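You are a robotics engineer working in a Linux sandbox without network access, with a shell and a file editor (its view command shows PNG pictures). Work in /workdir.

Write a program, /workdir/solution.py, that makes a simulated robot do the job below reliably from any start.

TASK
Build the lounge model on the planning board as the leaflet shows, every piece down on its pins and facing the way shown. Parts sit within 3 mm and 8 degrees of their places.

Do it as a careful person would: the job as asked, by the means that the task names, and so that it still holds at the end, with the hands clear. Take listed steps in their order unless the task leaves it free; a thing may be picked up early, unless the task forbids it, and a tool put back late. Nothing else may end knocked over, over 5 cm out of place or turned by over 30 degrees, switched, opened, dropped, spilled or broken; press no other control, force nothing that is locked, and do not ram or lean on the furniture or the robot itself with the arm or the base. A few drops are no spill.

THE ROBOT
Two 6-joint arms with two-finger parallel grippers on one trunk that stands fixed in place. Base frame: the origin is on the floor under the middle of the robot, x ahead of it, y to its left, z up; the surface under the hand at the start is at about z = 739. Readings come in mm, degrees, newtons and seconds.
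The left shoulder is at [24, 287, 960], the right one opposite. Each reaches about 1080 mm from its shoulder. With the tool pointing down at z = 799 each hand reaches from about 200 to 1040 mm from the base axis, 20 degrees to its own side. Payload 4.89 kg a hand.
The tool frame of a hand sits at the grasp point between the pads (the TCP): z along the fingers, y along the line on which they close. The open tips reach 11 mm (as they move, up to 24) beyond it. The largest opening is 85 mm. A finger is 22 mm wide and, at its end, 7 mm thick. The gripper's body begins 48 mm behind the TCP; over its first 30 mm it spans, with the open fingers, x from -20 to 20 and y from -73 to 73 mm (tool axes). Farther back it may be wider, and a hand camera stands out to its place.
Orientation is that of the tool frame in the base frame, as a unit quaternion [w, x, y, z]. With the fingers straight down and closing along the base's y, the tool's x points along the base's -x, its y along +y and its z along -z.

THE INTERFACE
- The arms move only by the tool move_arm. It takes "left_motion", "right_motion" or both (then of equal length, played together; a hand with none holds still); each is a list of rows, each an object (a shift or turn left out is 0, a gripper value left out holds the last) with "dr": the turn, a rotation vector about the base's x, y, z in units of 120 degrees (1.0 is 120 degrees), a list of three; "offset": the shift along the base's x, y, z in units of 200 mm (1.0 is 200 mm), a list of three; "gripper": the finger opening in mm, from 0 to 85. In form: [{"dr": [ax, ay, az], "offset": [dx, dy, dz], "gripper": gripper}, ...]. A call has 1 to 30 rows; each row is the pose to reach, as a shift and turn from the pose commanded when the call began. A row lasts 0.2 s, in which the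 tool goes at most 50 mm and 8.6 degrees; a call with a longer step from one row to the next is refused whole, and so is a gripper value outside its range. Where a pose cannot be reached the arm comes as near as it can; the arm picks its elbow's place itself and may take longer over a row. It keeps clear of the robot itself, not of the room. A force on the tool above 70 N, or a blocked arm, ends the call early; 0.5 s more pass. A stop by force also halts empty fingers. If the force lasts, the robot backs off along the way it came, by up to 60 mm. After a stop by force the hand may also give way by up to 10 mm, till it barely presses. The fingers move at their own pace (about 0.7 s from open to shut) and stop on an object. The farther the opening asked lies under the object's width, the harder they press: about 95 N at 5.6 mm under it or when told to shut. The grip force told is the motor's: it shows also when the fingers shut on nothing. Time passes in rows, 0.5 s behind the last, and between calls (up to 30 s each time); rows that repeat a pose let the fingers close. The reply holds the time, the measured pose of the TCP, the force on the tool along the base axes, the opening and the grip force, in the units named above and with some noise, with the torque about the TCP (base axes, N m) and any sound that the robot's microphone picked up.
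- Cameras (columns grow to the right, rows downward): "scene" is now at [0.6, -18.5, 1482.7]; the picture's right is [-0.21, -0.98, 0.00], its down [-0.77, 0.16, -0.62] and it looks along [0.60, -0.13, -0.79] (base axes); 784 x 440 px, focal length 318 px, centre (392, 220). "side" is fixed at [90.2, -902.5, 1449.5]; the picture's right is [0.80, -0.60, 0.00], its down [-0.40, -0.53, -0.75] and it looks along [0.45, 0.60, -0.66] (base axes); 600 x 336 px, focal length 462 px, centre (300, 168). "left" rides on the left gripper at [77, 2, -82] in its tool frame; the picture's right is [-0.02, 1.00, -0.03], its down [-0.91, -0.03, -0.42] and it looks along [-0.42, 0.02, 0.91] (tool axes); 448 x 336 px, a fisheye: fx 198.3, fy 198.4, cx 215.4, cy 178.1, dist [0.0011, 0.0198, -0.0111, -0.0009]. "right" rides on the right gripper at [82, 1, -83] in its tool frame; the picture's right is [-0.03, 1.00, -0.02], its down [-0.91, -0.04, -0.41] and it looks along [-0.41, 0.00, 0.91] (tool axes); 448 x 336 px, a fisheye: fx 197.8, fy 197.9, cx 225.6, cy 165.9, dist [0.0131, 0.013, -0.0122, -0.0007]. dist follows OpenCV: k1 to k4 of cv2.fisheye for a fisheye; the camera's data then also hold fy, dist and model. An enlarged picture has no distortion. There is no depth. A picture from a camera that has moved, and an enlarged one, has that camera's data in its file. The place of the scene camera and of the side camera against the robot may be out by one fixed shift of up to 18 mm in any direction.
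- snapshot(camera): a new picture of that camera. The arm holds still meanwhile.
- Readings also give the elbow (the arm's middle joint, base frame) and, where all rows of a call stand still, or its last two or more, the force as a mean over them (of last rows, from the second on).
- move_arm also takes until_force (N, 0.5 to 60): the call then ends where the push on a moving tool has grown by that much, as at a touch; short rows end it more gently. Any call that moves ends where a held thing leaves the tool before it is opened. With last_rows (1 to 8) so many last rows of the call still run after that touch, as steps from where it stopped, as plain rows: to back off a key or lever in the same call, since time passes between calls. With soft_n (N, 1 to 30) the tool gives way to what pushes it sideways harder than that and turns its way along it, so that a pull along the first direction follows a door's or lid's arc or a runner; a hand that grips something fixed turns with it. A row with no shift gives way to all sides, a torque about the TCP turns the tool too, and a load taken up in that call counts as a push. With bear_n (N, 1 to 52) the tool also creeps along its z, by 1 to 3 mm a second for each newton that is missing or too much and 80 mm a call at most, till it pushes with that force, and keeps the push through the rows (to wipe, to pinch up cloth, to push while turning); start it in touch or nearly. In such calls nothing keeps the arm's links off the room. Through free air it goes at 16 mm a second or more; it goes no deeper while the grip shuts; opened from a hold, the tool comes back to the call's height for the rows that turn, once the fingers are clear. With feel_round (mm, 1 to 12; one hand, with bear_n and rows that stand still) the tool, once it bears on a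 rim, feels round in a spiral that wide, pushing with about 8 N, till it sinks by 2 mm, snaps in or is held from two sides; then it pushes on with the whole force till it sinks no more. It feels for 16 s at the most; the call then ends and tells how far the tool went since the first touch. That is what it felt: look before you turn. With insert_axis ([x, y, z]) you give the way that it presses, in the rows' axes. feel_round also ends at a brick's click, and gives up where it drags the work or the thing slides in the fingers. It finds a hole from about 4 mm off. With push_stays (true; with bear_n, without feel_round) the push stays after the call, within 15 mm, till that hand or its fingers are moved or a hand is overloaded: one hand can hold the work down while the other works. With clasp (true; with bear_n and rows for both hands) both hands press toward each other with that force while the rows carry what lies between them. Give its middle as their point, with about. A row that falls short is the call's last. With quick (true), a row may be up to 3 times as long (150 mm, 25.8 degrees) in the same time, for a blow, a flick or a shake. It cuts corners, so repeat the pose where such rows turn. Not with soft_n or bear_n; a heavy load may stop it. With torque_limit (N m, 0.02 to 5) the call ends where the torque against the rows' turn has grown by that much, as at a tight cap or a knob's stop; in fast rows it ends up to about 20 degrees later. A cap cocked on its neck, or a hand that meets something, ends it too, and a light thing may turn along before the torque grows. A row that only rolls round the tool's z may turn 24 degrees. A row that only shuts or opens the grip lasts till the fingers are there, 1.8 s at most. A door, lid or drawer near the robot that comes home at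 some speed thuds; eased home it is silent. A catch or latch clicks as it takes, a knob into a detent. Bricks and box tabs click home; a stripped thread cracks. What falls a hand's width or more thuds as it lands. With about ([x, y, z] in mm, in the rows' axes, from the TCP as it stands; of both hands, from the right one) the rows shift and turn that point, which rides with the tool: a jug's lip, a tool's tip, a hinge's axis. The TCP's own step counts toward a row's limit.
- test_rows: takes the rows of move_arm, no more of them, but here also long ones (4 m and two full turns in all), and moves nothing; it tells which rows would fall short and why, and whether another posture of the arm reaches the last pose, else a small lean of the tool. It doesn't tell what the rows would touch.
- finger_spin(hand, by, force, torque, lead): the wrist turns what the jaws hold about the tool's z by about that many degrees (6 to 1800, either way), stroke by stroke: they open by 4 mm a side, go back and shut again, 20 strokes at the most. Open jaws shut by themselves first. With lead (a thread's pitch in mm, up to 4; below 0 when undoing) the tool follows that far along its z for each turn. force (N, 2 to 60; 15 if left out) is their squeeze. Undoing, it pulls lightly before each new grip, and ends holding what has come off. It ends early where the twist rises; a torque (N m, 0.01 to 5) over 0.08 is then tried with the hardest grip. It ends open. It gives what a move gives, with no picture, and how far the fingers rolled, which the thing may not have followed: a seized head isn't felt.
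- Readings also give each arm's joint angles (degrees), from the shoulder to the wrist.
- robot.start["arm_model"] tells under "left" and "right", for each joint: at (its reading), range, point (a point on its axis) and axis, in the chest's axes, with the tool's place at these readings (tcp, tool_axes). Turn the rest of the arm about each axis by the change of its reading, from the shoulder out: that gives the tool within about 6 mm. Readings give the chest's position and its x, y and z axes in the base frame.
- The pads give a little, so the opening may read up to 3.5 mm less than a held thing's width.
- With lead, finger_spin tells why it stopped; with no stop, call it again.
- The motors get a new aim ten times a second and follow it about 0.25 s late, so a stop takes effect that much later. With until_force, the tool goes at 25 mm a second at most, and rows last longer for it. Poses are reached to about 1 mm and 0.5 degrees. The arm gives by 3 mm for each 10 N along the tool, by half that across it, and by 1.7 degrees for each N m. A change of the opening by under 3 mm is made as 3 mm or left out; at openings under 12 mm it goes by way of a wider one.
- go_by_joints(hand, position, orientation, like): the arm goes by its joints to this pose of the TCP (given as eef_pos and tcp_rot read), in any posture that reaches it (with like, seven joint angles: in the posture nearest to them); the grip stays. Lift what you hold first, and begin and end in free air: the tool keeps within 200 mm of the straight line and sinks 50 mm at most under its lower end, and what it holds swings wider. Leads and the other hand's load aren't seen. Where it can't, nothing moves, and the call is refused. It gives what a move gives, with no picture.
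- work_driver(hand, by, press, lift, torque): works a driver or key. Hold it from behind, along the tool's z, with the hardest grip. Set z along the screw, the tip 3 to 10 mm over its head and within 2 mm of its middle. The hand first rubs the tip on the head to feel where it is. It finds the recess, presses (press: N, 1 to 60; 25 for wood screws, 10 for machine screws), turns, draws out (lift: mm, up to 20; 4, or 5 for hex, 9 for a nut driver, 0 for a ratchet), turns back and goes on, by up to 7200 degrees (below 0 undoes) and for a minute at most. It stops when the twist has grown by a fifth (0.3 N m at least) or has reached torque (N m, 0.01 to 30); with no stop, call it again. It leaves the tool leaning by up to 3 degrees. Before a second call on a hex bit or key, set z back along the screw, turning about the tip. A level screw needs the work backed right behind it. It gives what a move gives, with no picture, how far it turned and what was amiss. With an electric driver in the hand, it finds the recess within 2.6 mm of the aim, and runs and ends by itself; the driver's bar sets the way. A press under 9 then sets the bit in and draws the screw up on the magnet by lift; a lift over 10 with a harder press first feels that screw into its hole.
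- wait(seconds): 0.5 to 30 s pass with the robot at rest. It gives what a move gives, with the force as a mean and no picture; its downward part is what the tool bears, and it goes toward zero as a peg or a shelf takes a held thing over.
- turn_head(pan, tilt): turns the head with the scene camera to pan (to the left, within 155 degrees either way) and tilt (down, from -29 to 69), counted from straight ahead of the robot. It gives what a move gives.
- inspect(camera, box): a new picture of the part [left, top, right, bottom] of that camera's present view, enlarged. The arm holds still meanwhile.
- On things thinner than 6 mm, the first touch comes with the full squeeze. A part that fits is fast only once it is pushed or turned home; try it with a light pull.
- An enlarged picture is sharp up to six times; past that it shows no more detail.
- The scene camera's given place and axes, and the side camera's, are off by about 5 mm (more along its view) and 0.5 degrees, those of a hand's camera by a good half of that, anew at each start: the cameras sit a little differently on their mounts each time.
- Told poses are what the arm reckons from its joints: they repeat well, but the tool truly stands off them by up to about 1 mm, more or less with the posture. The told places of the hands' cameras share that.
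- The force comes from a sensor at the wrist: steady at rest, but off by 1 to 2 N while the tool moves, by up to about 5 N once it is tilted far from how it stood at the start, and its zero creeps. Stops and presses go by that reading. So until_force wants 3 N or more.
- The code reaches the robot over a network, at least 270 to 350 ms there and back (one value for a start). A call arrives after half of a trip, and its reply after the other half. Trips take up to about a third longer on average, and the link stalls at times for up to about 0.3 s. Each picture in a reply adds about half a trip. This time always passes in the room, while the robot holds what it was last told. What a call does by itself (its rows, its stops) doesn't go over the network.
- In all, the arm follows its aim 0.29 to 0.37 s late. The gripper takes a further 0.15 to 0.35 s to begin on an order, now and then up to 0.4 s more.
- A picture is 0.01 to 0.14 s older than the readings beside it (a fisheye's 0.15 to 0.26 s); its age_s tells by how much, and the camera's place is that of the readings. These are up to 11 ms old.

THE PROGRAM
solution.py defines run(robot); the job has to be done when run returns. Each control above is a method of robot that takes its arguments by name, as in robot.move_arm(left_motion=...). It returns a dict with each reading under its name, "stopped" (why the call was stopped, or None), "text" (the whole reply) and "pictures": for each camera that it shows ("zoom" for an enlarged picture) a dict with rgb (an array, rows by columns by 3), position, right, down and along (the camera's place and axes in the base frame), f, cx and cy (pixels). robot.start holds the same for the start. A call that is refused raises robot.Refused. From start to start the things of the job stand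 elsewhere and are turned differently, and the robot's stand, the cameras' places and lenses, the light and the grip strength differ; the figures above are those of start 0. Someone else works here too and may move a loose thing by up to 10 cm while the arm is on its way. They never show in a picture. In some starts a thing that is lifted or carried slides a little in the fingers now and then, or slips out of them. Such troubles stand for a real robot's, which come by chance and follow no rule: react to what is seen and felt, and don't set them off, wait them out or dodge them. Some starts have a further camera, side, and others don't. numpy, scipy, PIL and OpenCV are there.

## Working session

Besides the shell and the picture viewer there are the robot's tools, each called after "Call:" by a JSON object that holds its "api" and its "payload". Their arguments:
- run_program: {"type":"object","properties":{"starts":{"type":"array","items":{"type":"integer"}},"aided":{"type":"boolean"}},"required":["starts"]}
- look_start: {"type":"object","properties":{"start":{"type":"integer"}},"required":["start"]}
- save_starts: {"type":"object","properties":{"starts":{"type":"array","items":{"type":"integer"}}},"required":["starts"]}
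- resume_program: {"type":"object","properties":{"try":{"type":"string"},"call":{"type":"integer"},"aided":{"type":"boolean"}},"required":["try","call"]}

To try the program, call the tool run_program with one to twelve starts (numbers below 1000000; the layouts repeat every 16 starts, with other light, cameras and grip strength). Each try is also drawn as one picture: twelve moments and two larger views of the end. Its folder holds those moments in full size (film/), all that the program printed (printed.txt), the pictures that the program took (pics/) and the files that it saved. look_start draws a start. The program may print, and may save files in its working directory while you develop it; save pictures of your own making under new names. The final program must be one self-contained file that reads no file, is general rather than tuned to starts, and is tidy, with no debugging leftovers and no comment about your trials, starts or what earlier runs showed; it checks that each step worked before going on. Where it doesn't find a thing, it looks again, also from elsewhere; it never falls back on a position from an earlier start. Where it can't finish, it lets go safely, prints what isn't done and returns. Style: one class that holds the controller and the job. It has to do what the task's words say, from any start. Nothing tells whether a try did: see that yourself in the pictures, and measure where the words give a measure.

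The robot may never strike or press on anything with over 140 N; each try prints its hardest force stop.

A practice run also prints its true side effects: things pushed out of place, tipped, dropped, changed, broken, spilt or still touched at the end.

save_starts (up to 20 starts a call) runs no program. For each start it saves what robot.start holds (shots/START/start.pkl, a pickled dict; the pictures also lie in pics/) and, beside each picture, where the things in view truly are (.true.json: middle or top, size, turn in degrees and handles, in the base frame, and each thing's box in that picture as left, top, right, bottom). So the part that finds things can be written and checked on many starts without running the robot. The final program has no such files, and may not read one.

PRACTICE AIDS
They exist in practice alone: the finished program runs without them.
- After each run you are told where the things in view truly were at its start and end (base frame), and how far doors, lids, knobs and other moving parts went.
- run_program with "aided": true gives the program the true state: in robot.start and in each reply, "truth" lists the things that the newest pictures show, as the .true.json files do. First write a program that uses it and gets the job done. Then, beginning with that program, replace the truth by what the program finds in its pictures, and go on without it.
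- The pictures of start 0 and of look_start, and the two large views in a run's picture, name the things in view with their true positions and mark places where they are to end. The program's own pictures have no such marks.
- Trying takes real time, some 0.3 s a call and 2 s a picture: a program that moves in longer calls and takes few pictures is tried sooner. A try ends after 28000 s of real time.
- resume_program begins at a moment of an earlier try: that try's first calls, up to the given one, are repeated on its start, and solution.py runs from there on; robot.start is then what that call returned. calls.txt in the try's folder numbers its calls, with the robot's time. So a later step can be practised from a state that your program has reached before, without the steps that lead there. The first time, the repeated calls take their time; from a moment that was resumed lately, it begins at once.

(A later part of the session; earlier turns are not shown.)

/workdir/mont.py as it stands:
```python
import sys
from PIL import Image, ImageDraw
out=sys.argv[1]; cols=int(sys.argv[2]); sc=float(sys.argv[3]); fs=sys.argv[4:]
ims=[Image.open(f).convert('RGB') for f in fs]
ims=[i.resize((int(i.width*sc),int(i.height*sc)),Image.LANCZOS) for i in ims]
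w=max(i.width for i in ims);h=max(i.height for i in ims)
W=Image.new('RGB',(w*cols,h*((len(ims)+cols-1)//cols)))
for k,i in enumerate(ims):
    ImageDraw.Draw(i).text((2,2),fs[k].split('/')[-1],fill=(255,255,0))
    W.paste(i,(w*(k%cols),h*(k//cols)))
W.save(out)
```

```bash
cd /workdir; cat > dump2.py <<'E'
import json,glob,pickle,sys,os
import numpy as np
for s in sorted(map(int,os.listdir('shots')),key=lambda s:(s%16,s)):
    th={}
    for f in glob.glob(f'shots/{s}/pics/*.true.json'):
        for t in json.load(open(f))['things']: th[(t['name'],tuple(t['centre']))]=t
    T=list(th.values()); b=[t for t in T if 'board' in t['name']][0]
    C=np.array([t['centre'] for t in T if t is not b])
    D=np.linalg.norm(C[:,None,:2]-C[None,:,:2],axis=2)+np.eye(len(C))*999
    d=pickle.load(open(f'shots/{s}/start.pkl','rb'))
    print(s,len(T),b['centre'],b['size'],b['yaw'],'tilt',max(t['tilt'] for t in T),C.min(0)[:2],C.max(0)[:2],int(D.min()),'side' in d['pictures'],d['pictures']['scene']['f'],d['pictures']['scene']['position'].round(),d['head pan, tilt'],[round(x) for x in d['left_eef_pos']+d['right_eef_pos']])
E
python3 dump2.py; python3 mont.py pics/a.png 2 1 shots/{16,32,48,64}/pics/000_scene.png
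```

```text
0 16 [565.0, -111.0, 756.0] [336.0, 247.0, 34.0] 173.0 tilt 0 [ 395. -605.] [916. 348.] 72 True 318.3 [ 1.000e+00 -1.800e+01  1.483e+03] [-12.0, 51.9] [603, 137, 1061, 542, -414, 1046]
16 16 [565.0, -111.0, 756.0] [336.0, 247.0, 34.0] 173.0 tilt 0 [ 395. -605.] [916. 348.] 72 True 361.8 [   3.  -10. 1484.] [-6.2, 50.8] [558, 50, 1050, 538, -363, 995]
32 16 [565.0, -111.0, 756.0] [336.0, 247.0, 34.0] 173.0 tilt 0 [ 395. -605.] [916. 348.] 72 True 332.2 [   2.  -13. 1483.] [-8.5, 51.6] [553, 89, 1064, 488, -350, 1084]
48 16 [565.0, -111.0, 756.0] [336.0, 247.0, 34.0] 173.0 tilt 0 [ 395. -605.] [916. 348.] 72 True 354.4 [ 1.000e+00 -1.500e+01  1.483e+03] [-9.5, 51.9] [655, 158, 990, 540, -330, 1045]
64 16 [565.0, -111.0, 756.0] [336.0, 247.0, 34.0] 173.0 tilt 0 [ 395. -605.] [916. 348.] 72 True 360.3 [   3.  -11. 1484.] [-6.9, 50.9] [641, 82, 998, 556, -421, 986]
80 16 [565.0, -111.0, 756.0] [336.0, 247.0, 34.0] 173.0 tilt 0 [ 395. -605.] [916. 348.] 72 True 298.6 [  -3.  -22. 1479.] [-14.7, 54.2] [545, 131, 1086, 630, -409, 985]
1 16 [716.0, 120.0, 753.0] [345.0, 254.0, 35.0] -89.0 tilt 0 [ 462. -314.] [856. 580.] 57 True 365.7 [   3.   10. 1484.] [6.6, 51.2] [594, 492, 1041, 559, -39, 1071]
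17 16 [716.0, 120.0, 753.0] [345.0, 254.0, 35.0] -89.0 tilt 0 [ 462. -314.] [856. 580.] 57 True 317.0 [   4.    9. 1485.] [5.5, 50.2] [530, 402, 1014, 560, -29, 1031]
2 16 [710.0, 52.0, 747.0] [328.0, 242.0, 33.0] -79.0 tilt 0 [ 421. -350.] [880. 514.] 66 True 320.0 [   3.    9. 1484.] [5.7, 51.1] [601, 455, 1052, 610, -152, 997]
18 16 [710.0, 52.0, 747.0] [328.0, 242.0, 33.0] -79.0 tilt 0 [ 421. -350.] [880. 514.] 66 True 312.1 [   4.    8. 1485.] [4.9, 50.3] [604, 354, 1013, 555, -75, 1054]
3 16 [509.0, -134.0, 751.0] [319.0, 234.0, 32.0] -2.0 tilt 0 [ 396. -581.] [923. 322.] 61 True 317.0 [   2.  -14. 1484.] [-9.3, 51.0] [652, 146, 1041, 524, -340, 977]
19 16 [509.0, -134.0, 751.0] [319.0, 234.0, 32.0] -2.0 tilt 0 [ 396. -581.] [922. 321.] 61 True 285.6 [   2.  -14. 1484.] [-8.7, 51.2] [537, 160, 1016, 707, -387, 997]
4 16 [696.0, 39.0, 747.0] [317.0, 233.0, 32.0] -165.0 tilt 0 [ 503. -368.] [963. 527.] 79 True 298.1 [   9.    2. 1492.] [1.0, 46.0] [550, 318, 1049, 544, -137, 992]
20 16 [696.0, 39.0, 747.0] [317.0, 233.0, 32.0] -165.0 tilt 0 [ 503. -368.] [963. 527.] 79 True 316.9 [   8.    8. 1490.] [5.2, 47.2] [559, 344, 1009, 534, -173, 998]
5 16 [639.0, -145.0, 753.0] [363.0, 267.0, 36.0] -91.0 tilt 0 [ 401. -623.] [920. 394.] 114 True 287.6 [   0.  -16. 1482.] [-10.4, 52.3] [604, 57, 1042, 531, -354, 1033]
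21 16 [639.0, -145.0, 753.0] [363.0, 267.0, 36.0] -91.0 tilt 0 [ 401. -623.] [920. 394.] 114 True 316.8 [   0.  -16. 1482.] [-10.7, 52.4] [611, 110, 1062, 527, -452, 1026]
6 16 [625.0, -59.0, 766.0] [368.0, 271.0, 37.0] -93.0 tilt 0 [ 304. -613.] [742. 447.] 59 True 311.3 [   0.   -8. 1480.] [-5.2, 53.4] [552, 99, 995, 586, -362, 1004]
22 16 [625.0, -59.0, 766.0] [368.0, 271.0, 37.0] -93.0 tilt 0 [ 304. -613.] [742. 447.] 59 True 355.3 [  -0.   -3. 1480.] [-2.3, 53.9] [558, 45, 1062, 525, -428, 1090]
7 16 [600.0, -57.0, 761.0] [352.0, 259.0, 35.0] 159.0 tilt 0 [ 421. -481.] [956. 459.] 80 True 289.2 [ 6.000e+00 -1.000e+00  1.488e+03] [-0.7, 48.6] [627, 226, 996, 644, -296, 1064]
23 16 [600.0, -57.0, 761.0] [352.0, 259.0, 35.0] 159.0 tilt 0 [ 421. -481.] [956. 459.] 80 True 355.3 [   6.  -11. 1488.] [-6.6, 48.4] [513, 224, 1016, 655, -341, 1044]
8 16 [854.0, -41.0, 760.0] [329.0, 242.0, 33.0] -83.0 tilt 0 [ 573. -366.] [1041.  393.] 53 True 349.3 [  10.   -4. 1492.] [-2.6, 45.9] [574, 172, 1024, 567, -244, 1080]
24 16 [854.0, -41.0, 760.0] [329.0, 242.0, 33.0] -83.0 tilt 0 [ 573. -366.] [1041.  393.] 53 True 267.7 [   9.  -11. 1493.] [-6.4, 45.5] [622, 293, 1024, 519, -317, 1062]
9 16 [703.0, -96.0, 756.0] [346.0, 255.0, 35.0] -94.0 tilt 0 [ 348. -582.] [896. 399.] 66 True 353.4 [   2.  -12. 1484.] [-7.5, 51.3] [684, 388, 998, 527, -190, 1078]
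25 16 [703.0, -96.0, 756.0] [346.0, 255.0, 35.0] -94.0 tilt 0 [ 348. -582.] [896. 399.] 66 True 324.6 [   3.   -7. 1483.] [-4.5, 51.5] [515, 221, 1025, 614, -196, 1042]
10 16 [726.0, -141.0, 748.0] [333.0, 245.0, 33.0] -87.0 tilt 0 [ 400. -645.] [945. 320.] 83 True 275.0 [   4.  -16. 1487.] [-9.8, 49.2] [540, 151, 1016, 526, -438, 994]
26 16 [726.0, -141.0, 748.0] [333.0, 245.0, 33.0] -87.0 tilt 0 [ 400. -645.] [945. 320.] 83 True 272.8 [   4.  -10. 1485.] [-6.5, 50.5] [554, 83, 1020, 535, -407, 1021]
11 16 [763.0, -78.0, 760.0] [358.0, 263.0, 36.0] -83.0 tilt 0 [ 440. -490.] [920. 411.] 82 True 305.4 [   4.   -6. 1485.] [-3.5, 50.3] [499, 255, 1067, 626, -274, 1037]
27 16 [763.0, -78.0, 760.0] [358.0, 263.0, 36.0] -83.0 tilt 0 [ 440. -490.] [920. 411.] 82 True 284.3 [   4.  -10. 1485.] [-6.6, 50.3] [673, 256, 1035, 589, -263, 1027]
12 16 [700.0, -61.0, 764.0] [349.0, 257.0, 35.0] -78.0 tilt 0 [ 371. -508.] [861. 415.] 58 True 349.0 [   5.   -9. 1486.] [-5.8, 49.6] [655, 260, 1086, 514, -224, 1070]
28 16 [700.0, -61.0, 764.0] [349.0, 257.0, 35.0] -78.0 tilt 0 [ 371. -508.] [861. 415.] 58 True 354.1 [   3.   -4. 1484.] [-2.7, 51.3] [593, 323, 1071, 553, -224, 1041]
13 16 [631.0, -40.0, 766.0] [348.0, 256.0, 35.0] -110.0 tilt 0 [ 367. -578.] [858. 450.] 87 True 339.1 [ 1.000e+00 -4.000e+00  1.481e+03] [-2.8, 52.8] [560, 5, 1051, 487, -526, 1091]
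29 16 [631.0, -40.0, 766.0] [348.0, 256.0, 35.0] -110.0 tilt 0 [ 367. -578.] [857. 449.] 87 True 269.1 [   3.   -7. 1483.] [-4.3, 51.5] [474, -22, 1100, 511, -596, 1088]
14 16 [824.0, -124.0, 757.0] [342.0, 252.0, 34.0] -105.0 tilt 0 [ 552. -540.] [946. 372.] 57 True 334.2 [  14.  -30. 1510.] [-16.9, 36.0] [641, 281, 1001, 523, -202, 1035]
30 16 [824.0, -124.0, 757.0] [342.0, 252.0, 34.0] -105.0 tilt 0 [ 552. -540.] [946. 372.] 57 True 332.7 [  10.  -14. 1494.] [-8.3, 44.6] [544, 265, 1090, 548, -241, 1054]
15 16 [773.0, -63.0, 754.0] [318.0, 233.0, 32.0] -91.0 tilt 0 [ 472. -615.] [898. 409.] 65 True 321.5 [   6.  -13. 1488.] [-8.1, 48.2] [531, 180, 1060, 575, -388, 982]
31 16 [773.0, -63.0, 754.0] [318.0, 233.0, 32.0] -91.0 tilt 0 [ 472. -616.] [898. 409.] 64 True 266.7 [   4.  -18. 1487.] [-11.2, 49.4] [689, 248, 1045, 646, -432, 1078]
```

View /workdir/pics/a.png

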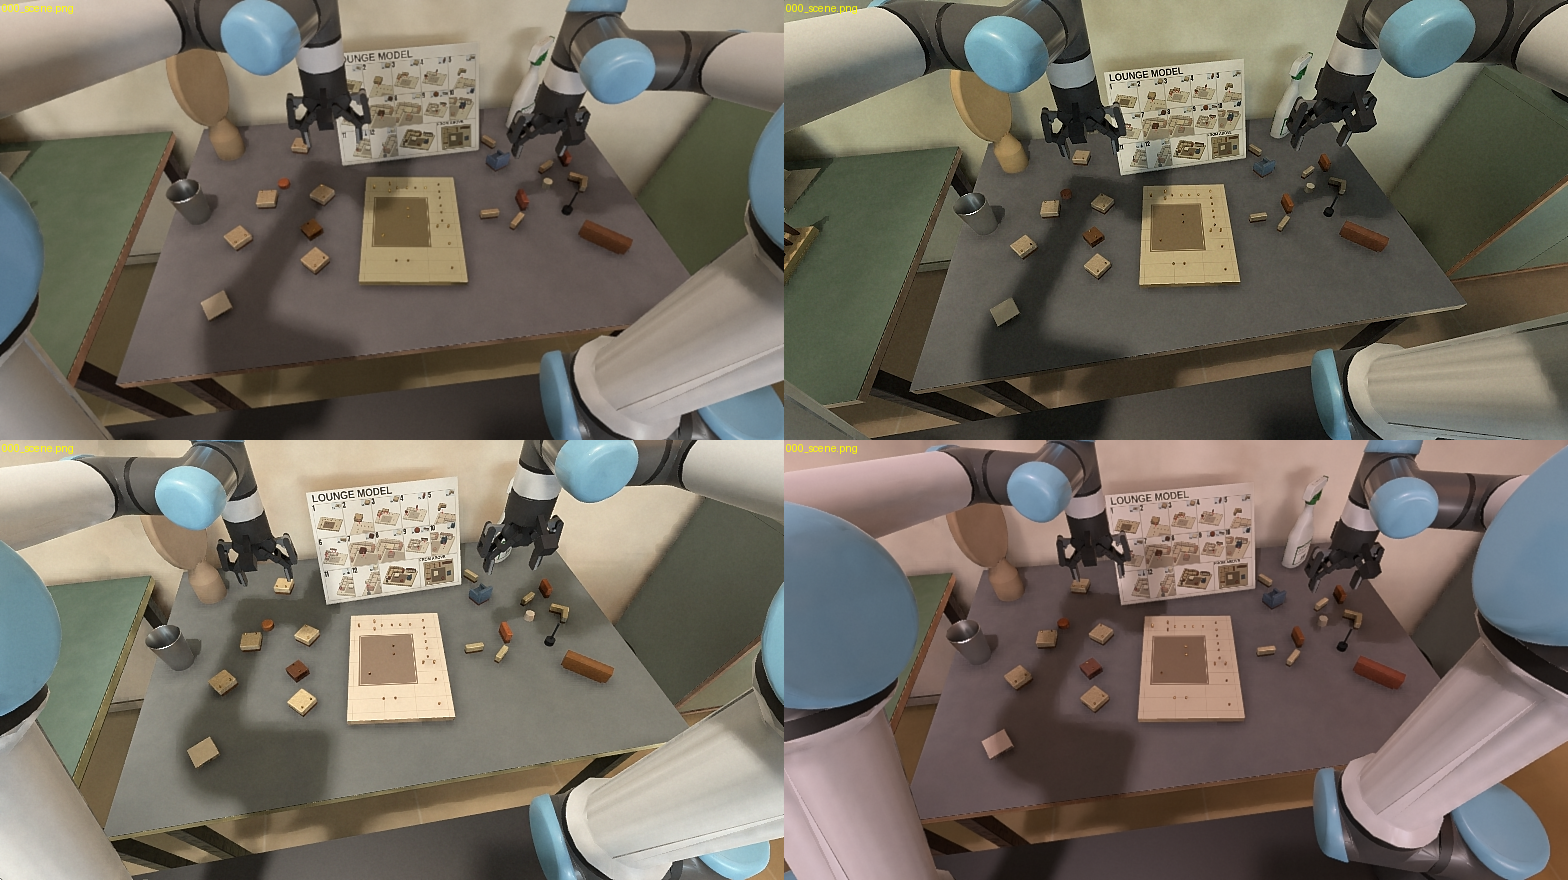

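```bash
cd /workdir; df -h . | tail -1; cat > dev/base.py <<'E'
import time, pickle
import numpy as np, cv2
from scipy.spatial.transform import Rotation as Rot
SIDE={'left':1,'right':-1}
def unit(v): return v/np.linalg.norm(v)
def rot(axis,deg): return Rot.from_rotvec(unit(np.array(axis,float))*deg,degrees=True).as_matrix()
def down(yaw,tilt=0):
    return rot([0,0,1],yaw)@np.diag([-1.,1,-1])@rot([0,1,0],tilt)
def wrist(h,P,z):
    W=P-242*z; d=W[:2]-[60,420*SIDE[h]]; r=np.linalg.norm(d)
    phi=np.arctan2(d[1],d[0])+np.arcsin(np.clip(SIDE[h]*134/r,-1,1))
    u=np.array([np.cos(phi),np.sin(phi),0]); n=np.array([-u[1],u[0],0])
    a=unit(np.cross(z,n)); q=W-100*a-[60,420*SIDE[h],960]
    return a,np.hypot(q@u,q[2])
def roll_of(h,P,R):
    a,_=wrist(h,P,R[:,2]); return np.degrees(np.arctan2(R[:,0]@np.cross(R[:,2],a),-R[:,0]@a))
def orient(h,P,z,roll):
    a,_=wrist(h,P,z); x=-a*np.cos(np.radians(roll))+np.cross(z,a)*np.sin(np.radians(roll))
    return np.stack([x,np.cross(z,x),z],1)
def ok(h,P,R): return 250<wrist(h,np.array(P,float),R[:,2])[1]<808 and abs(roll_of(h,np.array(P,float),R))<170
def proj(p,X):
    X=np.atleast_2d(X)-p['position']
    c=np.stack([X@p['right'],X@p['down'],X@p['along']],-1)
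    if p.get('model')=='fisheye':
        r=np.hypot(c[:,0],c[:,1]); th=np.arctan2(r,c[:,2]); k=p['dist']
        d=th*(1+k[0]*th**2+k[1]*th**4+k[2]*th**6+k[3]*th**8)/np.maximum(r,1e-9)
        return np.stack([p['cx']+p['f']*c[:,0]*d,p['cy']+p['fy']*c[:,1]*d],-1)
    return np.stack([p['cx']+p['f']*c[:,0]/c[:,2],p['cy']+p['f']*c[:,1]/c[:,2]],-1)
class B:
    def __init__(s,robot):
        s.r=robot; s.last=robot.start; s.cam={}; s.log=[]; s.cmd={}; s.v=True
        s.scene=robot.start['pictures'].get('scene')
        for h in('left','right'):
            p=robot.start['pictures'].get(h) or robot.snapshot(camera=h)['pictures'][h]; P,R=s.pose(h)
            s.cmd[h]=(P,R)
            s.cam[h]=dict(p,position=R.T@(p['position']-P),right=R.T@p['right'],down=R.T@p['down'],along=R.T@p['along'])
    def pose(s,h):
        q=s.last[h+'_tcp_rot']
        return np.array(s.last[h+'_eef_pos'],float),Rot.from_quat([q[1],q[2],q[3],q[0]]).as_matrix()
    def go(s,h,P=None,R=None,g=None,step=40,hold=0,**kw):
        P0,R0=s.cmd[h]
        P=P0 if P is None else np.array(P,float); R=R0 if R is None else R
        r0,r1=roll_of(h,P0,R0),roll_of(h,P,R)
        n=int(max(1,np.ceil(np.linalg.norm(P-P0)/step)))
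        while 1:
            path=[(P0+(P-P0)*t,orient(h,P0+(P-P0)*t,unit(R0[:,2]*(1-t)+R[:,2]*t),r0+(r1-r0)*t)) for t in np.linspace(0,1,n+1)]
            m=max(Rot.from_matrix(a[1]@b[1].T).magnitude() for a,b in zip(path,path[1:]))
            if np.degrees(m)<8.3: break
            n=max(n+1,int(n*np.degrees(m)/8.3))
        path=path[1:]+[path[-1]]*hold
        t=time.time(); c=s.last['clock']
        for i in range(0,len(path),30):
            P0,R0=s.cmd[h]
            rows=[dict(offset=((p-P0)/200).tolist(),dr=(Rot.from_matrix(r@R0.T).as_rotvec(degrees=True)/120).tolist(),**({} if g is None else dict(gripper=float(g)))) for p,r in path[i:i+30]]
            s.last=s.r.move_arm(**{h+'_motion':rows},**kw)
            s.cmd[h]=path[i:i+30][-1]
            if s.last['stopped']: s.cmd[h]=s.pose(h); break
        P1,R1=s.pose(h)
        extra={k:v for k,v in s.last.items() if not k.startswith(('left_','right_','chest','head','left joints','right joints')) and k not in('stopped','text','clock','truth','pictures')}
        if s.v or s.last['stopped']: print(h,'to',P.round(1),'err',(P1-P).round(2),Rot.from_matrix(R1@R.T).as_rotvec(degrees=True).round(2),'F',s.last[h+'_wrist_force'],'w',s.last[h+'_grip_width'],s.last[h+'_grasp_force'],s.last['stopped'],extra or '','j7 %.0f %.0f'%(r1,s.last[h+'_joint angles'][6]),'dt %.1f real %.1f'%(s.last['clock']-c,time.time()-t))
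        return s.last
    def keep(s,h,p,tag,r):
        P,R=s.pose(h if h in s.cam else 'left')
        q=dict(p); q['rgb']=cv2.imencode('.png',p['rgb'])[1]
        s.log.append(dict(tag=tag,hand=h,pic=q,P=P,R=R,truth=r.get('truth'),read={k:v for k,v in s.last.items() if k not in('pictures','text','arm_model','truth')}))
        return p
    def zoom(s,h,X,half,tag=''):
        X=np.array(X,float)
        if h=='scene':
            c=s.scene; u=proj(c,X)[0]; w=half*c['f']/((X-c['position'])@c['along']); W,H=784,440; wx=w*W/H
        else:
            P,R=s.pose(h); c=s.cam[h]; Y=R.T@(X-P)
            u=proj(c,Y)[0]; w=wx=c['f']*np.arctan(half/np.linalg.norm(Y-c['position'])); W,H=448,336
        r=s.r.inspect(camera=h,box=[max(0,float(u[0]-wx)),max(0,float(u[1]-w)),min(W,float(u[0]+wx)),min(H,float(u[1]+w))])
        return s.keep(h,r['pictures']['zoom'],tag,r)
    def snap(s,h,tag=''):
        r=s.r.snapshot(camera=h)
        if h=='scene': s.scene=r['pictures'][h]
        return s.keep(h,r['pictures'][h],tag,r)
    def park(s,h):
        P,R=s.cmd[h]
        if P[2]<1000: s.go(h,[min(P[0],700),P[1],1050])
        s.go(h,[430,450*SIDE[h],1200],down(0))
    def save(s): pickle.dump(dict(log=s.log,truth=s.r.start.get('truth')),open('log.pkl','wb'))
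E
cat dev/base.py > solution.py; cat >> solution.py <<'E'
def run(robot):
    b=B(robot); b.v=False
    T=robot.start['truth']; bd=[t for t in T if 'board' in t['name']][0]
    C=np.array(bd['centre']); C[2]=bd['foot_top_z'][0]+20
    for h in SIDE: b.park(h)
    b.snap('scene','over')
    b.zoom('scene',C,170,'board')
    for x in (450,800):
        for y in (330,-330):
            b.zoom('scene',[x+(C[0]-680)*.6,C[1]+y,740],240,'tile')
    for h in SIDE:
        for yaw,dx,dy,z in((0,-20,0,170),(75,-50,30,130),(-75,-50,-30,130),(150*SIDE[h],-70,0,110)):
            R=down(yaw); P=C+[dx,dy,z]-R[:,0]*30
            while not ok(h,P,R) and P[0]>400: P=P+[-10,4*SIDE[h],0]; R=down(yaw*(1 if abs(roll_of(h,P,down(yaw)))<170 else .85))
            b.go(h,P,R,hold=1)
            r=robot.inspect(camera=h,box=[104,20,344,260]); b.keep(h,r['pictures']['zoom'],'cal',r)
        b.park(h)
    b.save()
E
```

```text
/dev/vda        252G  1.5G   80G   2% /
```

Call:
{"api": "run_program", "payload": {"starts": [96,97,98,99,100,101,102,103], "aided": true}}

```text
start 96: the program ran to its end; ended at 60 s after 28 calls; force stops 0; side effects: none; picture: runs/005_start96/film.png
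truly, at the start (base frame, mm): planning board middle [565.0, -112.0, 756.0], turned 173.0 degrees; model seat middle [483.0, 132.0, 755.0], turned 134.0 degrees; model backrest middle [736.0, -537.0, 752.0], turned 123.0 degrees; model seat middle [573.0, 325.0, 755.0], turned 131.0 degrees; model corner backrest middle [663.0, -600.0, 752.0], turned 149.0 degrees; model backrest middle [578.0, -322.0, 752.0], turned 92.0 degrees; model seat middle [917.0, 184.0, 755.0], turned 75.0 degrees; model backrest middle [546.0, -386.0, 752.0], turned 133.0 degrees; model table top middle [395.0, 348.0, 744.0], turned 30.0 degrees; model seat middle [698.0, 267.0, 755.0], turned -93.0 degrees; model backrest middle [867.0, -402.0, 752.0], turned 33.0 degrees; model corner seat middle [697.0, 117.0, 755.0], turned 141.0 degrees; model lamp stand middle [571.0, -534.0, 778.0], turned -76.0 degrees; model armrest middle [765.0, -605.0, 758.0], turned -2.0 degrees; model armrest middle [612.0, -420.0, 758.0], turned 1.0 degrees; model table frame middle [580.0, 143.0, 754.0], turned -145.0 degrees
truly, at the end (base frame, mm): planning board middle [565.0, -112.0, 756.0], turned 173.0 degrees; model seat middle [483.0, 132.0, 755.0], turned 134.0 degrees; model backrest middle [736.0, -537.0, 752.0], turned 123.0 degrees; model seat middle [573.0, 325.0, 755.0], turned 131.0 degrees; model corner backrest middle [663.0, -600.0, 752.0], turned 149.0 degrees; model backrest middle [578.0, -322.0, 752.0], turned 92.0 degrees; model seat middle [917.0, 184.0, 755.0], turned 75.0 degrees; model backrest middle [546.0, -386.0, 752.0], turned 133.0 degrees; model table top middle [395.0, 348.0, 744.0], turned 30.0 degrees; model seat middle [698.0, 267.0, 755.0], turned -93.0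 degrees; model backrest middle [867.0, -402.0, 752.0], turned 33.0 degrees; model corner seat middle [697.0, 117.0, 755.0], turned 141.0 degrees; model lamp stand middle [571.0, -534.0, 778.0], turned -76.0 degrees; model armrest middle [765.0, -605.0, 758.0], turned -2.0 degrees; model armrest middle [612.0, -420.0, 758.0], turned 1.0 degrees; model table frame middle [580.0, 143.0, 754.0], turned -145.0 degrees

start 97: the program ran to its end; ended at 60 s after 28 calls; force stops 0; side effects: none; picture: runs/005_start97/film.png
truly, at the start (base frame, mm): planning board middle [715.0, 121.0, 753.0], turned -89.0 degrees; model seat middle [747.0, -265.0, 752.0], turned 96.0 degrees; model backrest middle [836.0, -314.0, 749.0], turned -151.0 degrees; model seat middle [676.0, 379.0, 752.0], turned 114.0 degrees; model corner backrest middle [742.0, 574.0, 749.0], turned 171.0 degrees; model backrest middle [846.0, -130.0, 749.0], turned 12.0 degrees; model seat middle [484.0, 43.0, 752.0], turned -29.0 degrees; model backrest middle [856.0, -187.0, 749.0], turned 77.0 degrees; model table top middle [571.0, 580.0, 741.0], turned -117.0 degrees; model seat middle [588.0, 427.0, 752.0], turned 84.0 degrees; model backrest middle [508.0, 222.0, 749.0], turned 103.0 degrees; model corner seat middle [753.0, 429.0, 752.0], turned -135.0 degrees; model lamp stand middle [462.0, -41.0, 776.0], turned -100.0 degrees; model armrest middle [678.0, -224.0, 755.0], turned 88.0 degrees; model armrest middle [555.0, -210.0, 755.0], turned -81.0 degrees; model table frame middle [543.0, 332.0, 751.0], turned 22.0 degrees
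truly, at the end (base frame, mm): planning board middle [715.0, 121.0, 753.0], turned -89.0 degrees; model seat middle [747.0, -265.0, 752.0], turned 96.0 degrees; model backrest middle [836.0, -314.0, 749.0], turned -151.0 degrees; model seat middle [676.0, 379.0, 752.0], turned 114.0 degrees; model corner backrest middle [742.0, 574.0, 749.0], turned 171.0 degrees; model backrest middle [846.0, -130.0, 749.0], turned 12.0 degrees; model seat middle [484.0, 43.0, 752.0], turned -29.0 degrees; model backrest middle [856.0, -187.0, 749.0], turned 77.0 degrees; model table top middle [571.0, 580.0, 741.0], turned -117.0 degrees; model seat middle [588.0, 427.0, 752.0], turned 84.0 degrees; model backrest middle [508.0, 222.0, 749.0], turned 103.0 degrees; model corner seat middle [753.0, 429.0, 752.0], turned -135.0 degrees; model lamp stand middle [462.0, -41.0, 776.0], turned -100.0 degrees; model armrest middle [678.0, -224.0, 755.0], turned 88.0 degrees; model armrest middle [555.0, -210.0, 755.0], turned -81.0 degrees; model table frame middle [543.0, 332.0, 751.0], turned 22.0 degrees

start 98: the program ran to its end; ended at 60 s after 28 calls; force stops 0; side effects: none; picture: runs/005_start98/film.png
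truly, at the start (base frame, mm): planning board middle [710.0, 52.0, 747.0], turned -79.0 degrees; model seat middle [450.0, 165.0, 746.0], turned -166.0 degrees; model backrest middle [421.0, -218.0, 743.0], turned 125.0 degrees; model seat middle [729.0, 300.0, 746.0], turned -13.0 degrees; model corner backrest middle [880.0, -281.0, 743.0], turned -147.0 degrees; model backrest middle [508.0, -87.0, 743.0], turned 2.0 degrees; model seat middle [700.0, 453.0, 746.0], turned 39.0 degrees; model backrest middle [538.0, 288.0, 743.0], turned 84.0 degrees; model table top middle [488.0, 514.0, 735.0], turned -45.0 degrees; model seat middle [499.0, 400.0, 746.0], turned -25.0 degrees; model backrest middle [769.0, -200.0, 743.0], turned -94.0 degrees; model corner seat middle [635.0, 345.0, 746.0], turned -30.0 degrees; model lamp stand middle [794.0, -136.0, 768.0], turned -121.0 degrees; model armrest middle [481.0, 36.0, 749.0], turned -98.0 degrees; model armrest middle [815.0, -297.0, 749.0], turned -115.0 degrees; model table frame middle [669.0, -350.0, 745.0], turned -88.0 degrees
truly, at the end (base frame, mm): planning board middle [710.0, 52.0, 747.0], turned -79.0 degrees; model seat middle [450.0, 165.0, 746.0], turned -166.0 degrees; model backrest middle [421.0, -218.0, 743.0], turned 125.0 degrees; model seat middle [729.0, 300.0, 746.0], turned -13.0 degrees; model corner backrest middle [880.0, -281.0, 743.0], turned -147.0 degrees; model backrest middle [508.0, -87.0, 743.0], turned 2.0 degrees; model seat middle [700.0, 453.0, 746.0], turned 39.0 degrees; model backrest middle [538.0, 288.0, 743.0], turned 84.0 degrees; model table top middle [488.0, 514.0, 735.0], turned -45.0 degrees; model seat middle [499.0, 400.0, 746.0], turned -25.0 degrees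; model backrest middle [769.0, -200.0, 743.0], turned -94.0 degrees; model corner seat middle [635.0, 345.0, 746.0], turned -30.0 degrees; model lamp stand middle [794.0, -136.0, 768.0], turned -121.0 degrees; model armrest middle [481.0, 36.0, 749.0], turned -98.0 degrees; model armrest middle [815.0, -297.0, 749.0], turned -115.0 degrees; model table frame middle [669.0, -350.0, 745.0], turned -88.0 degrees

start 99: the program ran to its end; ended at 61 s after 29 calls; force stops 0; side effects: none; picture: runs/005_start99/film.png
truly, at the start (base frame, mm): planning board middle [509.0, -134.0, 751.0], turned -2.0 degrees; model seat middle [677.0, 22.0, 749.0], turned -84.0 degrees; model backrest middle [715.0, 189.0, 747.0], turned -142.0 degrees; model seat middle [608.0, 322.0, 749.0], turned -15.0 degrees; model corner backrest middle [923.0, -368.0, 747.0], turned -108.0 degrees; model backrest middle [686.0, -282.0, 747.0], turned 14.0 degrees; model seat middle [679.0, -532.0, 749.0], turned -24.0 degrees; model backrest middle [523.0, -581.0, 747.0], turned -127.0 degrees; model table top middle [765.0, 319.0, 739.0], turned 8.0 degrees; model seat middle [640.0, 107.0, 749.0], turned -168.0 degrees; model backrest middle [638.0, -375.0, 747.0], turned 111.0 degrees; model corner seat middle [817.0, -51.0, 749.0], turned 124.0 degrees; model lamp stand middle [758.0, -32.0, 771.0], turned -7.0 degrees; model armrest middle [745.0, -373.0, 753.0], turned -121.0 degrees; model armrest middle [759.0, -183.0, 753.0], turned -166.0 degrees; model table frame middle [396.0, 220.0, 748.0], turned 0.0 degrees
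truly, at the end (base frame, mm): planning board middle [509.0, -134.0, 751.0], turned -2.0 degrees; model seat middle [677.0, 22.0, 749.0], turned -84.0 degrees; model backrest middle [715.0, 189.0, 747.0], turned -142.0 degrees; model seat middle [608.0, 322.0, 749.0], turned -15.0 degrees; model corner backrest middle [923.0, -368.0, 747.0], turned -108.0 degrees; model backrest middle [686.0, -282.0, 747.0], turned 14.0 degrees; model seat middle [679.0, -532.0, 749.0], turned -24.0 degrees; model backrest middle [523.0, -581.0, 747.0], turned -127.0 degrees; model table top middle [765.0, 319.0, 739.0], turned 8.0 degrees; model seat middle [640.0, 107.0, 749.0], turned -168.0 degrees; model backrest middle [638.0, -375.0, 747.0], turned 111.0 degrees; model corner seat middle [817.0, -51.0, 749.0], turned 124.0 degrees; model lamp stand middle [758.0, -32.0, 771.0], turned -7.0 degrees; model armrest middle [745.0, -373.0, 753.0], turned -121.0 degrees; model armrest middle [759.0, -183.0, 753.0], turned -166.0 degrees; model table frame middle [396.0, 220.0, 748.0], turned 0.0 degrees

start 100: the program ran to its end; ended at 58 s after 28 calls; force stops 0; side effects: none; picture: runs/005_start100/film.png
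truly, at the start (base frame, mm): planning board middle [696.0, 39.0, 747.0], turned -164.0 degrees; model seat middle [860.0, 501.0, 746.0], turned 111.0 degrees; model backrest middle [595.0, -143.0, 743.0], turned 36.0 degrees; model seat middle [770.0, -200.0, 746.0], turned -106.0 degrees; model corner backrest middle [656.0, 292.0, 743.0], turned -111.0 degrees; model backrest middle [503.0, -131.0, 743.0], turned 171.0 degrees; model seat middle [853.0, 247.0, 746.0], turned 58.0 degrees; model backrest middle [963.0, -339.0, 743.0], turned -11.0 degrees; model table top middle [786.0, 303.0, 736.0], turned -123.0 degrees; model seat middle [700.0, 374.0, 746.0], turned 81.0 degrees; model backrest middle [608.0, -222.0, 743.0], turned 98.0 degrees; model corner seat middle [668.0, 527.0, 746.0], turned 91.0 degrees; model lamp stand middle [796.0, -125.0, 768.0], turned -55.0 degrees; model armrest middle [686.0, -367.0, 749.0], turned -173.0 degrees; model armrest middle [700.0, -132.0, 749.0], turned 49.0 degrees; model table frame middle [586.0, 380.0, 745.0], turned 85.0 degrees
truly, at the end (base frame, mm): planning board middle [696.0, 39.0, 747.0], turned -164.0 degrees; model seat middle [860.0, 501.0, 746.0], turned 111.0 degrees; model backrest middle [595.0, -143.0, 743.0], turned 36.0 degrees; model seat middle [770.0, -200.0, 746.0], turned -106.0 degrees; model corner backrest middle [656.0, 292.0, 743.0], turned -111.0 degrees; model backrest middle [503.0, -131.0, 743.0], turned 171.0 degrees; model seat middle [853.0, 247.0, 746.0], turned 58.0 degrees; model backrest middle [963.0, -339.0, 743.0], turned -11.0 degrees; model table top middle [786.0, 303.0, 736.0], turned -123.0 degrees; model seat middle [700.0, 374.0, 746.0], turned 81.0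 degrees; model backrest middle [608.0, -222.0, 743.0], turned 98.0 degrees; model corner seat middle [668.0, 527.0, 746.0], turned 91.0 degrees; model lamp stand middle [796.0, -125.0, 768.0], turned -55.0 degrees; model armrest middle [686.0, -367.0, 749.0], turned -173.0 degrees; model armrest middle [700.0, -132.0, 749.0], turned 49.0 degrees; model table frame middle [586.0, 380.0, 745.0], turned 85.0 degrees

start 101: the program ran to its end; ended at 62 s after 28 calls; force stops 0; side effects: none; picture: runs/005_start101/film.png
truly, at the start (base frame, mm): planning board middle [639.0, -145.0, 753.0], turned -91.0 degrees; model seat middle [488.0, 207.0, 751.0], turned -150.0 degrees; model backrest middle [412.0, -125.0, 748.0], turned -76.0 degrees; model seat middle [650.0, 190.0, 751.0], turned 24.0 degrees; model corner backrest middle [401.0, -303.0, 748.0], turned 116.0 degrees; model backrest middle [920.0, -390.0, 748.0], turned -14.0 degrees; model seat middle [819.0, 200.0, 751.0], turned 102.0 degrees; model backrest middle [533.0, -510.0, 748.0], turned -65.0 degrees; model table top middle [672.0, 394.0, 740.0], turned -123.0 degrees; model seat middle [412.0, 97.0, 751.0], turned -25.0 degrees; model backrest middle [798.0, -171.0, 748.0], turned -93.0 degrees; model corner seat middle [721.0, 62.0, 751.0], turned 89.0 degrees; model lamp stand middle [492.0, -373.0, 777.0], turned 145.0 degrees; model armrest middle [679.0, -623.0, 755.0], turned 131.0 degrees; model armrest middle [709.0, -478.0, 755.0], turned -49.0 degrees; model table frame middle [470.0, 329.0, 750.0], turned -89.0 degrees
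truly, at the end (base frame, mm): planning board middle [639.0, -145.0, 753.0], turned -91.0 degrees; model seat middle [488.0, 207.0, 751.0], turned -150.0 degrees; model backrest middle [412.0, -125.0, 748.0], turned -76.0 degrees; model seat middle [650.0, 190.0, 751.0], turned 24.0 degrees; model corner backrest middle [401.0, -303.0, 748.0], turned 116.0 degrees; model backrest middle [920.0, -390.0, 748.0], turned -14.0 degrees; model seat middle [819.0, 200.0, 751.0], turned 102.0 degrees; model backrest middle [533.0, -510.0, 748.0], turned -65.0 degrees; model table top middle [672.0, 394.0, 740.0], turned -123.0 degrees; model seat middle [412.0, 97.0, 751.0], turned -25.0 degrees; model backrest middle [798.0, -171.0, 748.0], turned -93.0 degrees; model corner seat middle [721.0, 62.0, 751.0], turned 89.0 degrees; model lamp stand middle [492.0, -373.0, 777.0], turned 145.0 degrees; model armrest middle [679.0, -623.0, 755.0], turned 131.0 degrees; model armrest middle [709.0, -478.0, 755.0], turned -49.0 degrees; model table frame middle [470.0, 329.0, 750.0], turned -89.0 degrees

start 102: the program ran to its end; ended at 59 s after 28 calls; force stops 0; side effects: none; picture: runs/005_start102/film.png
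truly, at the start (base frame, mm): planning board middle [625.0, -59.0, 766.0], turned -93.0 degrees; model seat middle [667.0, -490.0, 765.0], turned 70.0 degrees; model backrest middle [433.0, -471.0, 761.0], turned 8.0 degrees; model seat middle [596.0, 225.0, 765.0], turned 149.0 degrees; model corner backrest middle [564.0, -429.0, 761.0], turned 122.0 degrees; model backrest middle [390.0, 229.0, 761.0], turned -120.0 degrees; model seat middle [739.0, 181.0, 765.0], turned 106.0 degrees; model backrest middle [544.0, -535.0, 761.0], turned 130.0 degrees; model table top middle [479.0, 336.0, 753.0], turned 151.0 degrees; model seat middle [742.0, 304.0, 765.0], turned 87.0 degrees; model backrest middle [399.0, 0.0, 761.0], turned 111.0 degrees; model corner seat middle [615.0, 447.0, 765.0], turned -103.0 degrees; model lamp stand middle [424.0, -151.0, 790.0], turned 3.0 degrees; model armrest middle [725.0, -613.0, 768.0], turned -164.0 degrees; model armrest middle [557.0, -370.0, 768.0], turned 68.0 degrees; model table frame middle [304.0, 321.0, 764.0], turned -67.0 degrees
truly, at the end (base frame, mm): planning board middle [625.0, -59.0, 766.0], turned -93.0 degrees; model seat middle [667.0, -490.0, 765.0], turned 70.0 degrees; model backrest middle [433.0, -471.0, 761.0], turned 8.0 degrees; model seat middle [596.0, 225.0, 765.0], turned 149.0 degrees; model corner backrest middle [564.0, -429.0, 761.0], turned 122.0 degrees; model backrest middle [390.0, 229.0, 761.0], turned -120.0 degrees; model seat middle [739.0, 181.0, 765.0], turned 106.0 degrees; model backrest middle [544.0, -535.0, 761.0], turned 130.0 degrees; model table top middle [479.0, 336.0, 753.0], turned 151.0 degrees; model seat middle [742.0, 304.0, 765.0], turned 87.0 degrees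; model backrest middle [399.0, 0.0, 761.0], turned 111.0 degrees; model corner seat middle [615.0, 447.0, 765.0], turned -103.0 degrees; model lamp stand middle [424.0, -151.0, 790.0], turned 3.0 degrees; model armrest middle [725.0, -613.0, 768.0], turned -164.0 degrees; model armrest middle [557.0, -370.0, 768.0], turned 68.0 degrees; model table frame middle [304.0, 321.0, 764.0], turned -67.0 degrees

start 103: the program ran to its end; ended at 62 s after 28 calls; force stops 0; side effects: none; picture: runs/005_start103/film.png
truly, at the start (base frame, mm): planning board middle [600.0, -57.0, 761.0], turned 159.0 degrees; model seat middle [956.0, 387.0, 760.0], turned 80.0 degrees; model backrest middle [620.0, -279.0, 756.0], turned -171.0 degrees; model seat middle [626.0, 336.0, 760.0], turned 78.0 degrees; model corner backrest middle [793.0, -481.0, 756.0], turned -8.0 degrees; model backrest middle [497.0, -393.0, 756.0], turned 123.0 degrees; model seat middle [808.0, 159.0, 760.0], turned -151.0 degrees; model backrest middle [421.0, -319.0, 756.0], turned 8.0 degrees; model table top middle [749.0, 459.0, 749.0], turned -162.0 degrees; model seat middle [734.0, 344.0, 760.0], turned 63.0 degrees; model backrest middle [623.0, 204.0, 756.0], turned 111.0 degrees; model corner seat middle [450.0, -476.0, 760.0], turned 151.0 degrees; model lamp stand middle [864.0, -411.0, 784.0], turned -122.0 degrees; model armrest middle [846.0, -100.0, 763.0], turned 72.0 degrees; model armrest middle [545.0, -329.0, 763.0], turned 87.0 degrees; model table frame middle [750.0, -323.0, 758.0], turned 128.0 degrees
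truly, at the end (base frame, mm): planning board middle [600.0, -57.0, 761.0], turned 159.0 degrees; model seat middle [956.0, 387.0, 760.0], turned 80.0 degrees; model backrest middle [620.0, -279.0, 756.0], turned -171.0 degrees; model seat middle [626.0, 336.0, 760.0], turned 78.0 degrees; model corner backrest middle [793.0, -481.0, 756.0], turned -8.0 degrees; model backrest middle [497.0, -393.0, 756.0], turned 123.0 degrees; model seat middle [808.0, 159.0, 760.0], turned -151.0 degrees; model backrest middle [421.0, -319.0, 756.0], turned 8.0 degrees; model table top middle [749.0, 459.0, 749.0], turned -162.0 degrees; model seat middle [734.0, 344.0, 760.0], turned 63.0 degrees; model backrest middle [623.0, 204.0, 756.0], turned 111.0 degrees; model corner seat middle [450.0, -476.0, 760.0], turned 151.0 degrees; model lamp stand middle [864.0, -411.0, 784.0], turned -122.0 degrees; model armrest middle [846.0, -100.0, 763.0], turned 72.0 degrees; model armrest middle [545.0, -329.0, 763.0], turned 87.0 degrees; model table frame middle [750.0, -323.0, 758.0], turned 128.0 degrees
```

```bash
cd /workdir; ls runs
```

```text
002_start0
003_start0
005_start100
005_start101
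005_start102
005_start103
005_start96
005_start97
005_start98
005_start99
```

```bash
cd /workdir; ls runs/005_start96/pics | grep png | tr '\n' ' '; F=""; for s in 96 97 98 99 100 101 102 103; do F="$F $(ls runs/005_start$s/pics/*zoom.png | sed -n '5p')"; done; python3 mont.py pics/a.png 2 1 $F; F=""; for s in 96 97 98 99 100 101 102 103; do F="$F $(ls runs/005_start$s/pics/*zoom.png | sed -n '6p;12p')"; done; python3 mont.py pics/b.png 4 0.8 $F
```

```text
000_left.png 000_right.png 000_scene.png 000_side.png 004_scene.png 005_zoom.png 006_zoom.png 007_zoom.png 008_zoom.png 009_zoom.png 012_zoom.png 014_zoom.png 017_zoom.png 020_zoom.png 025_zoom.png 028_zoom.png 031_zoom.png 033_zoom.png 
```

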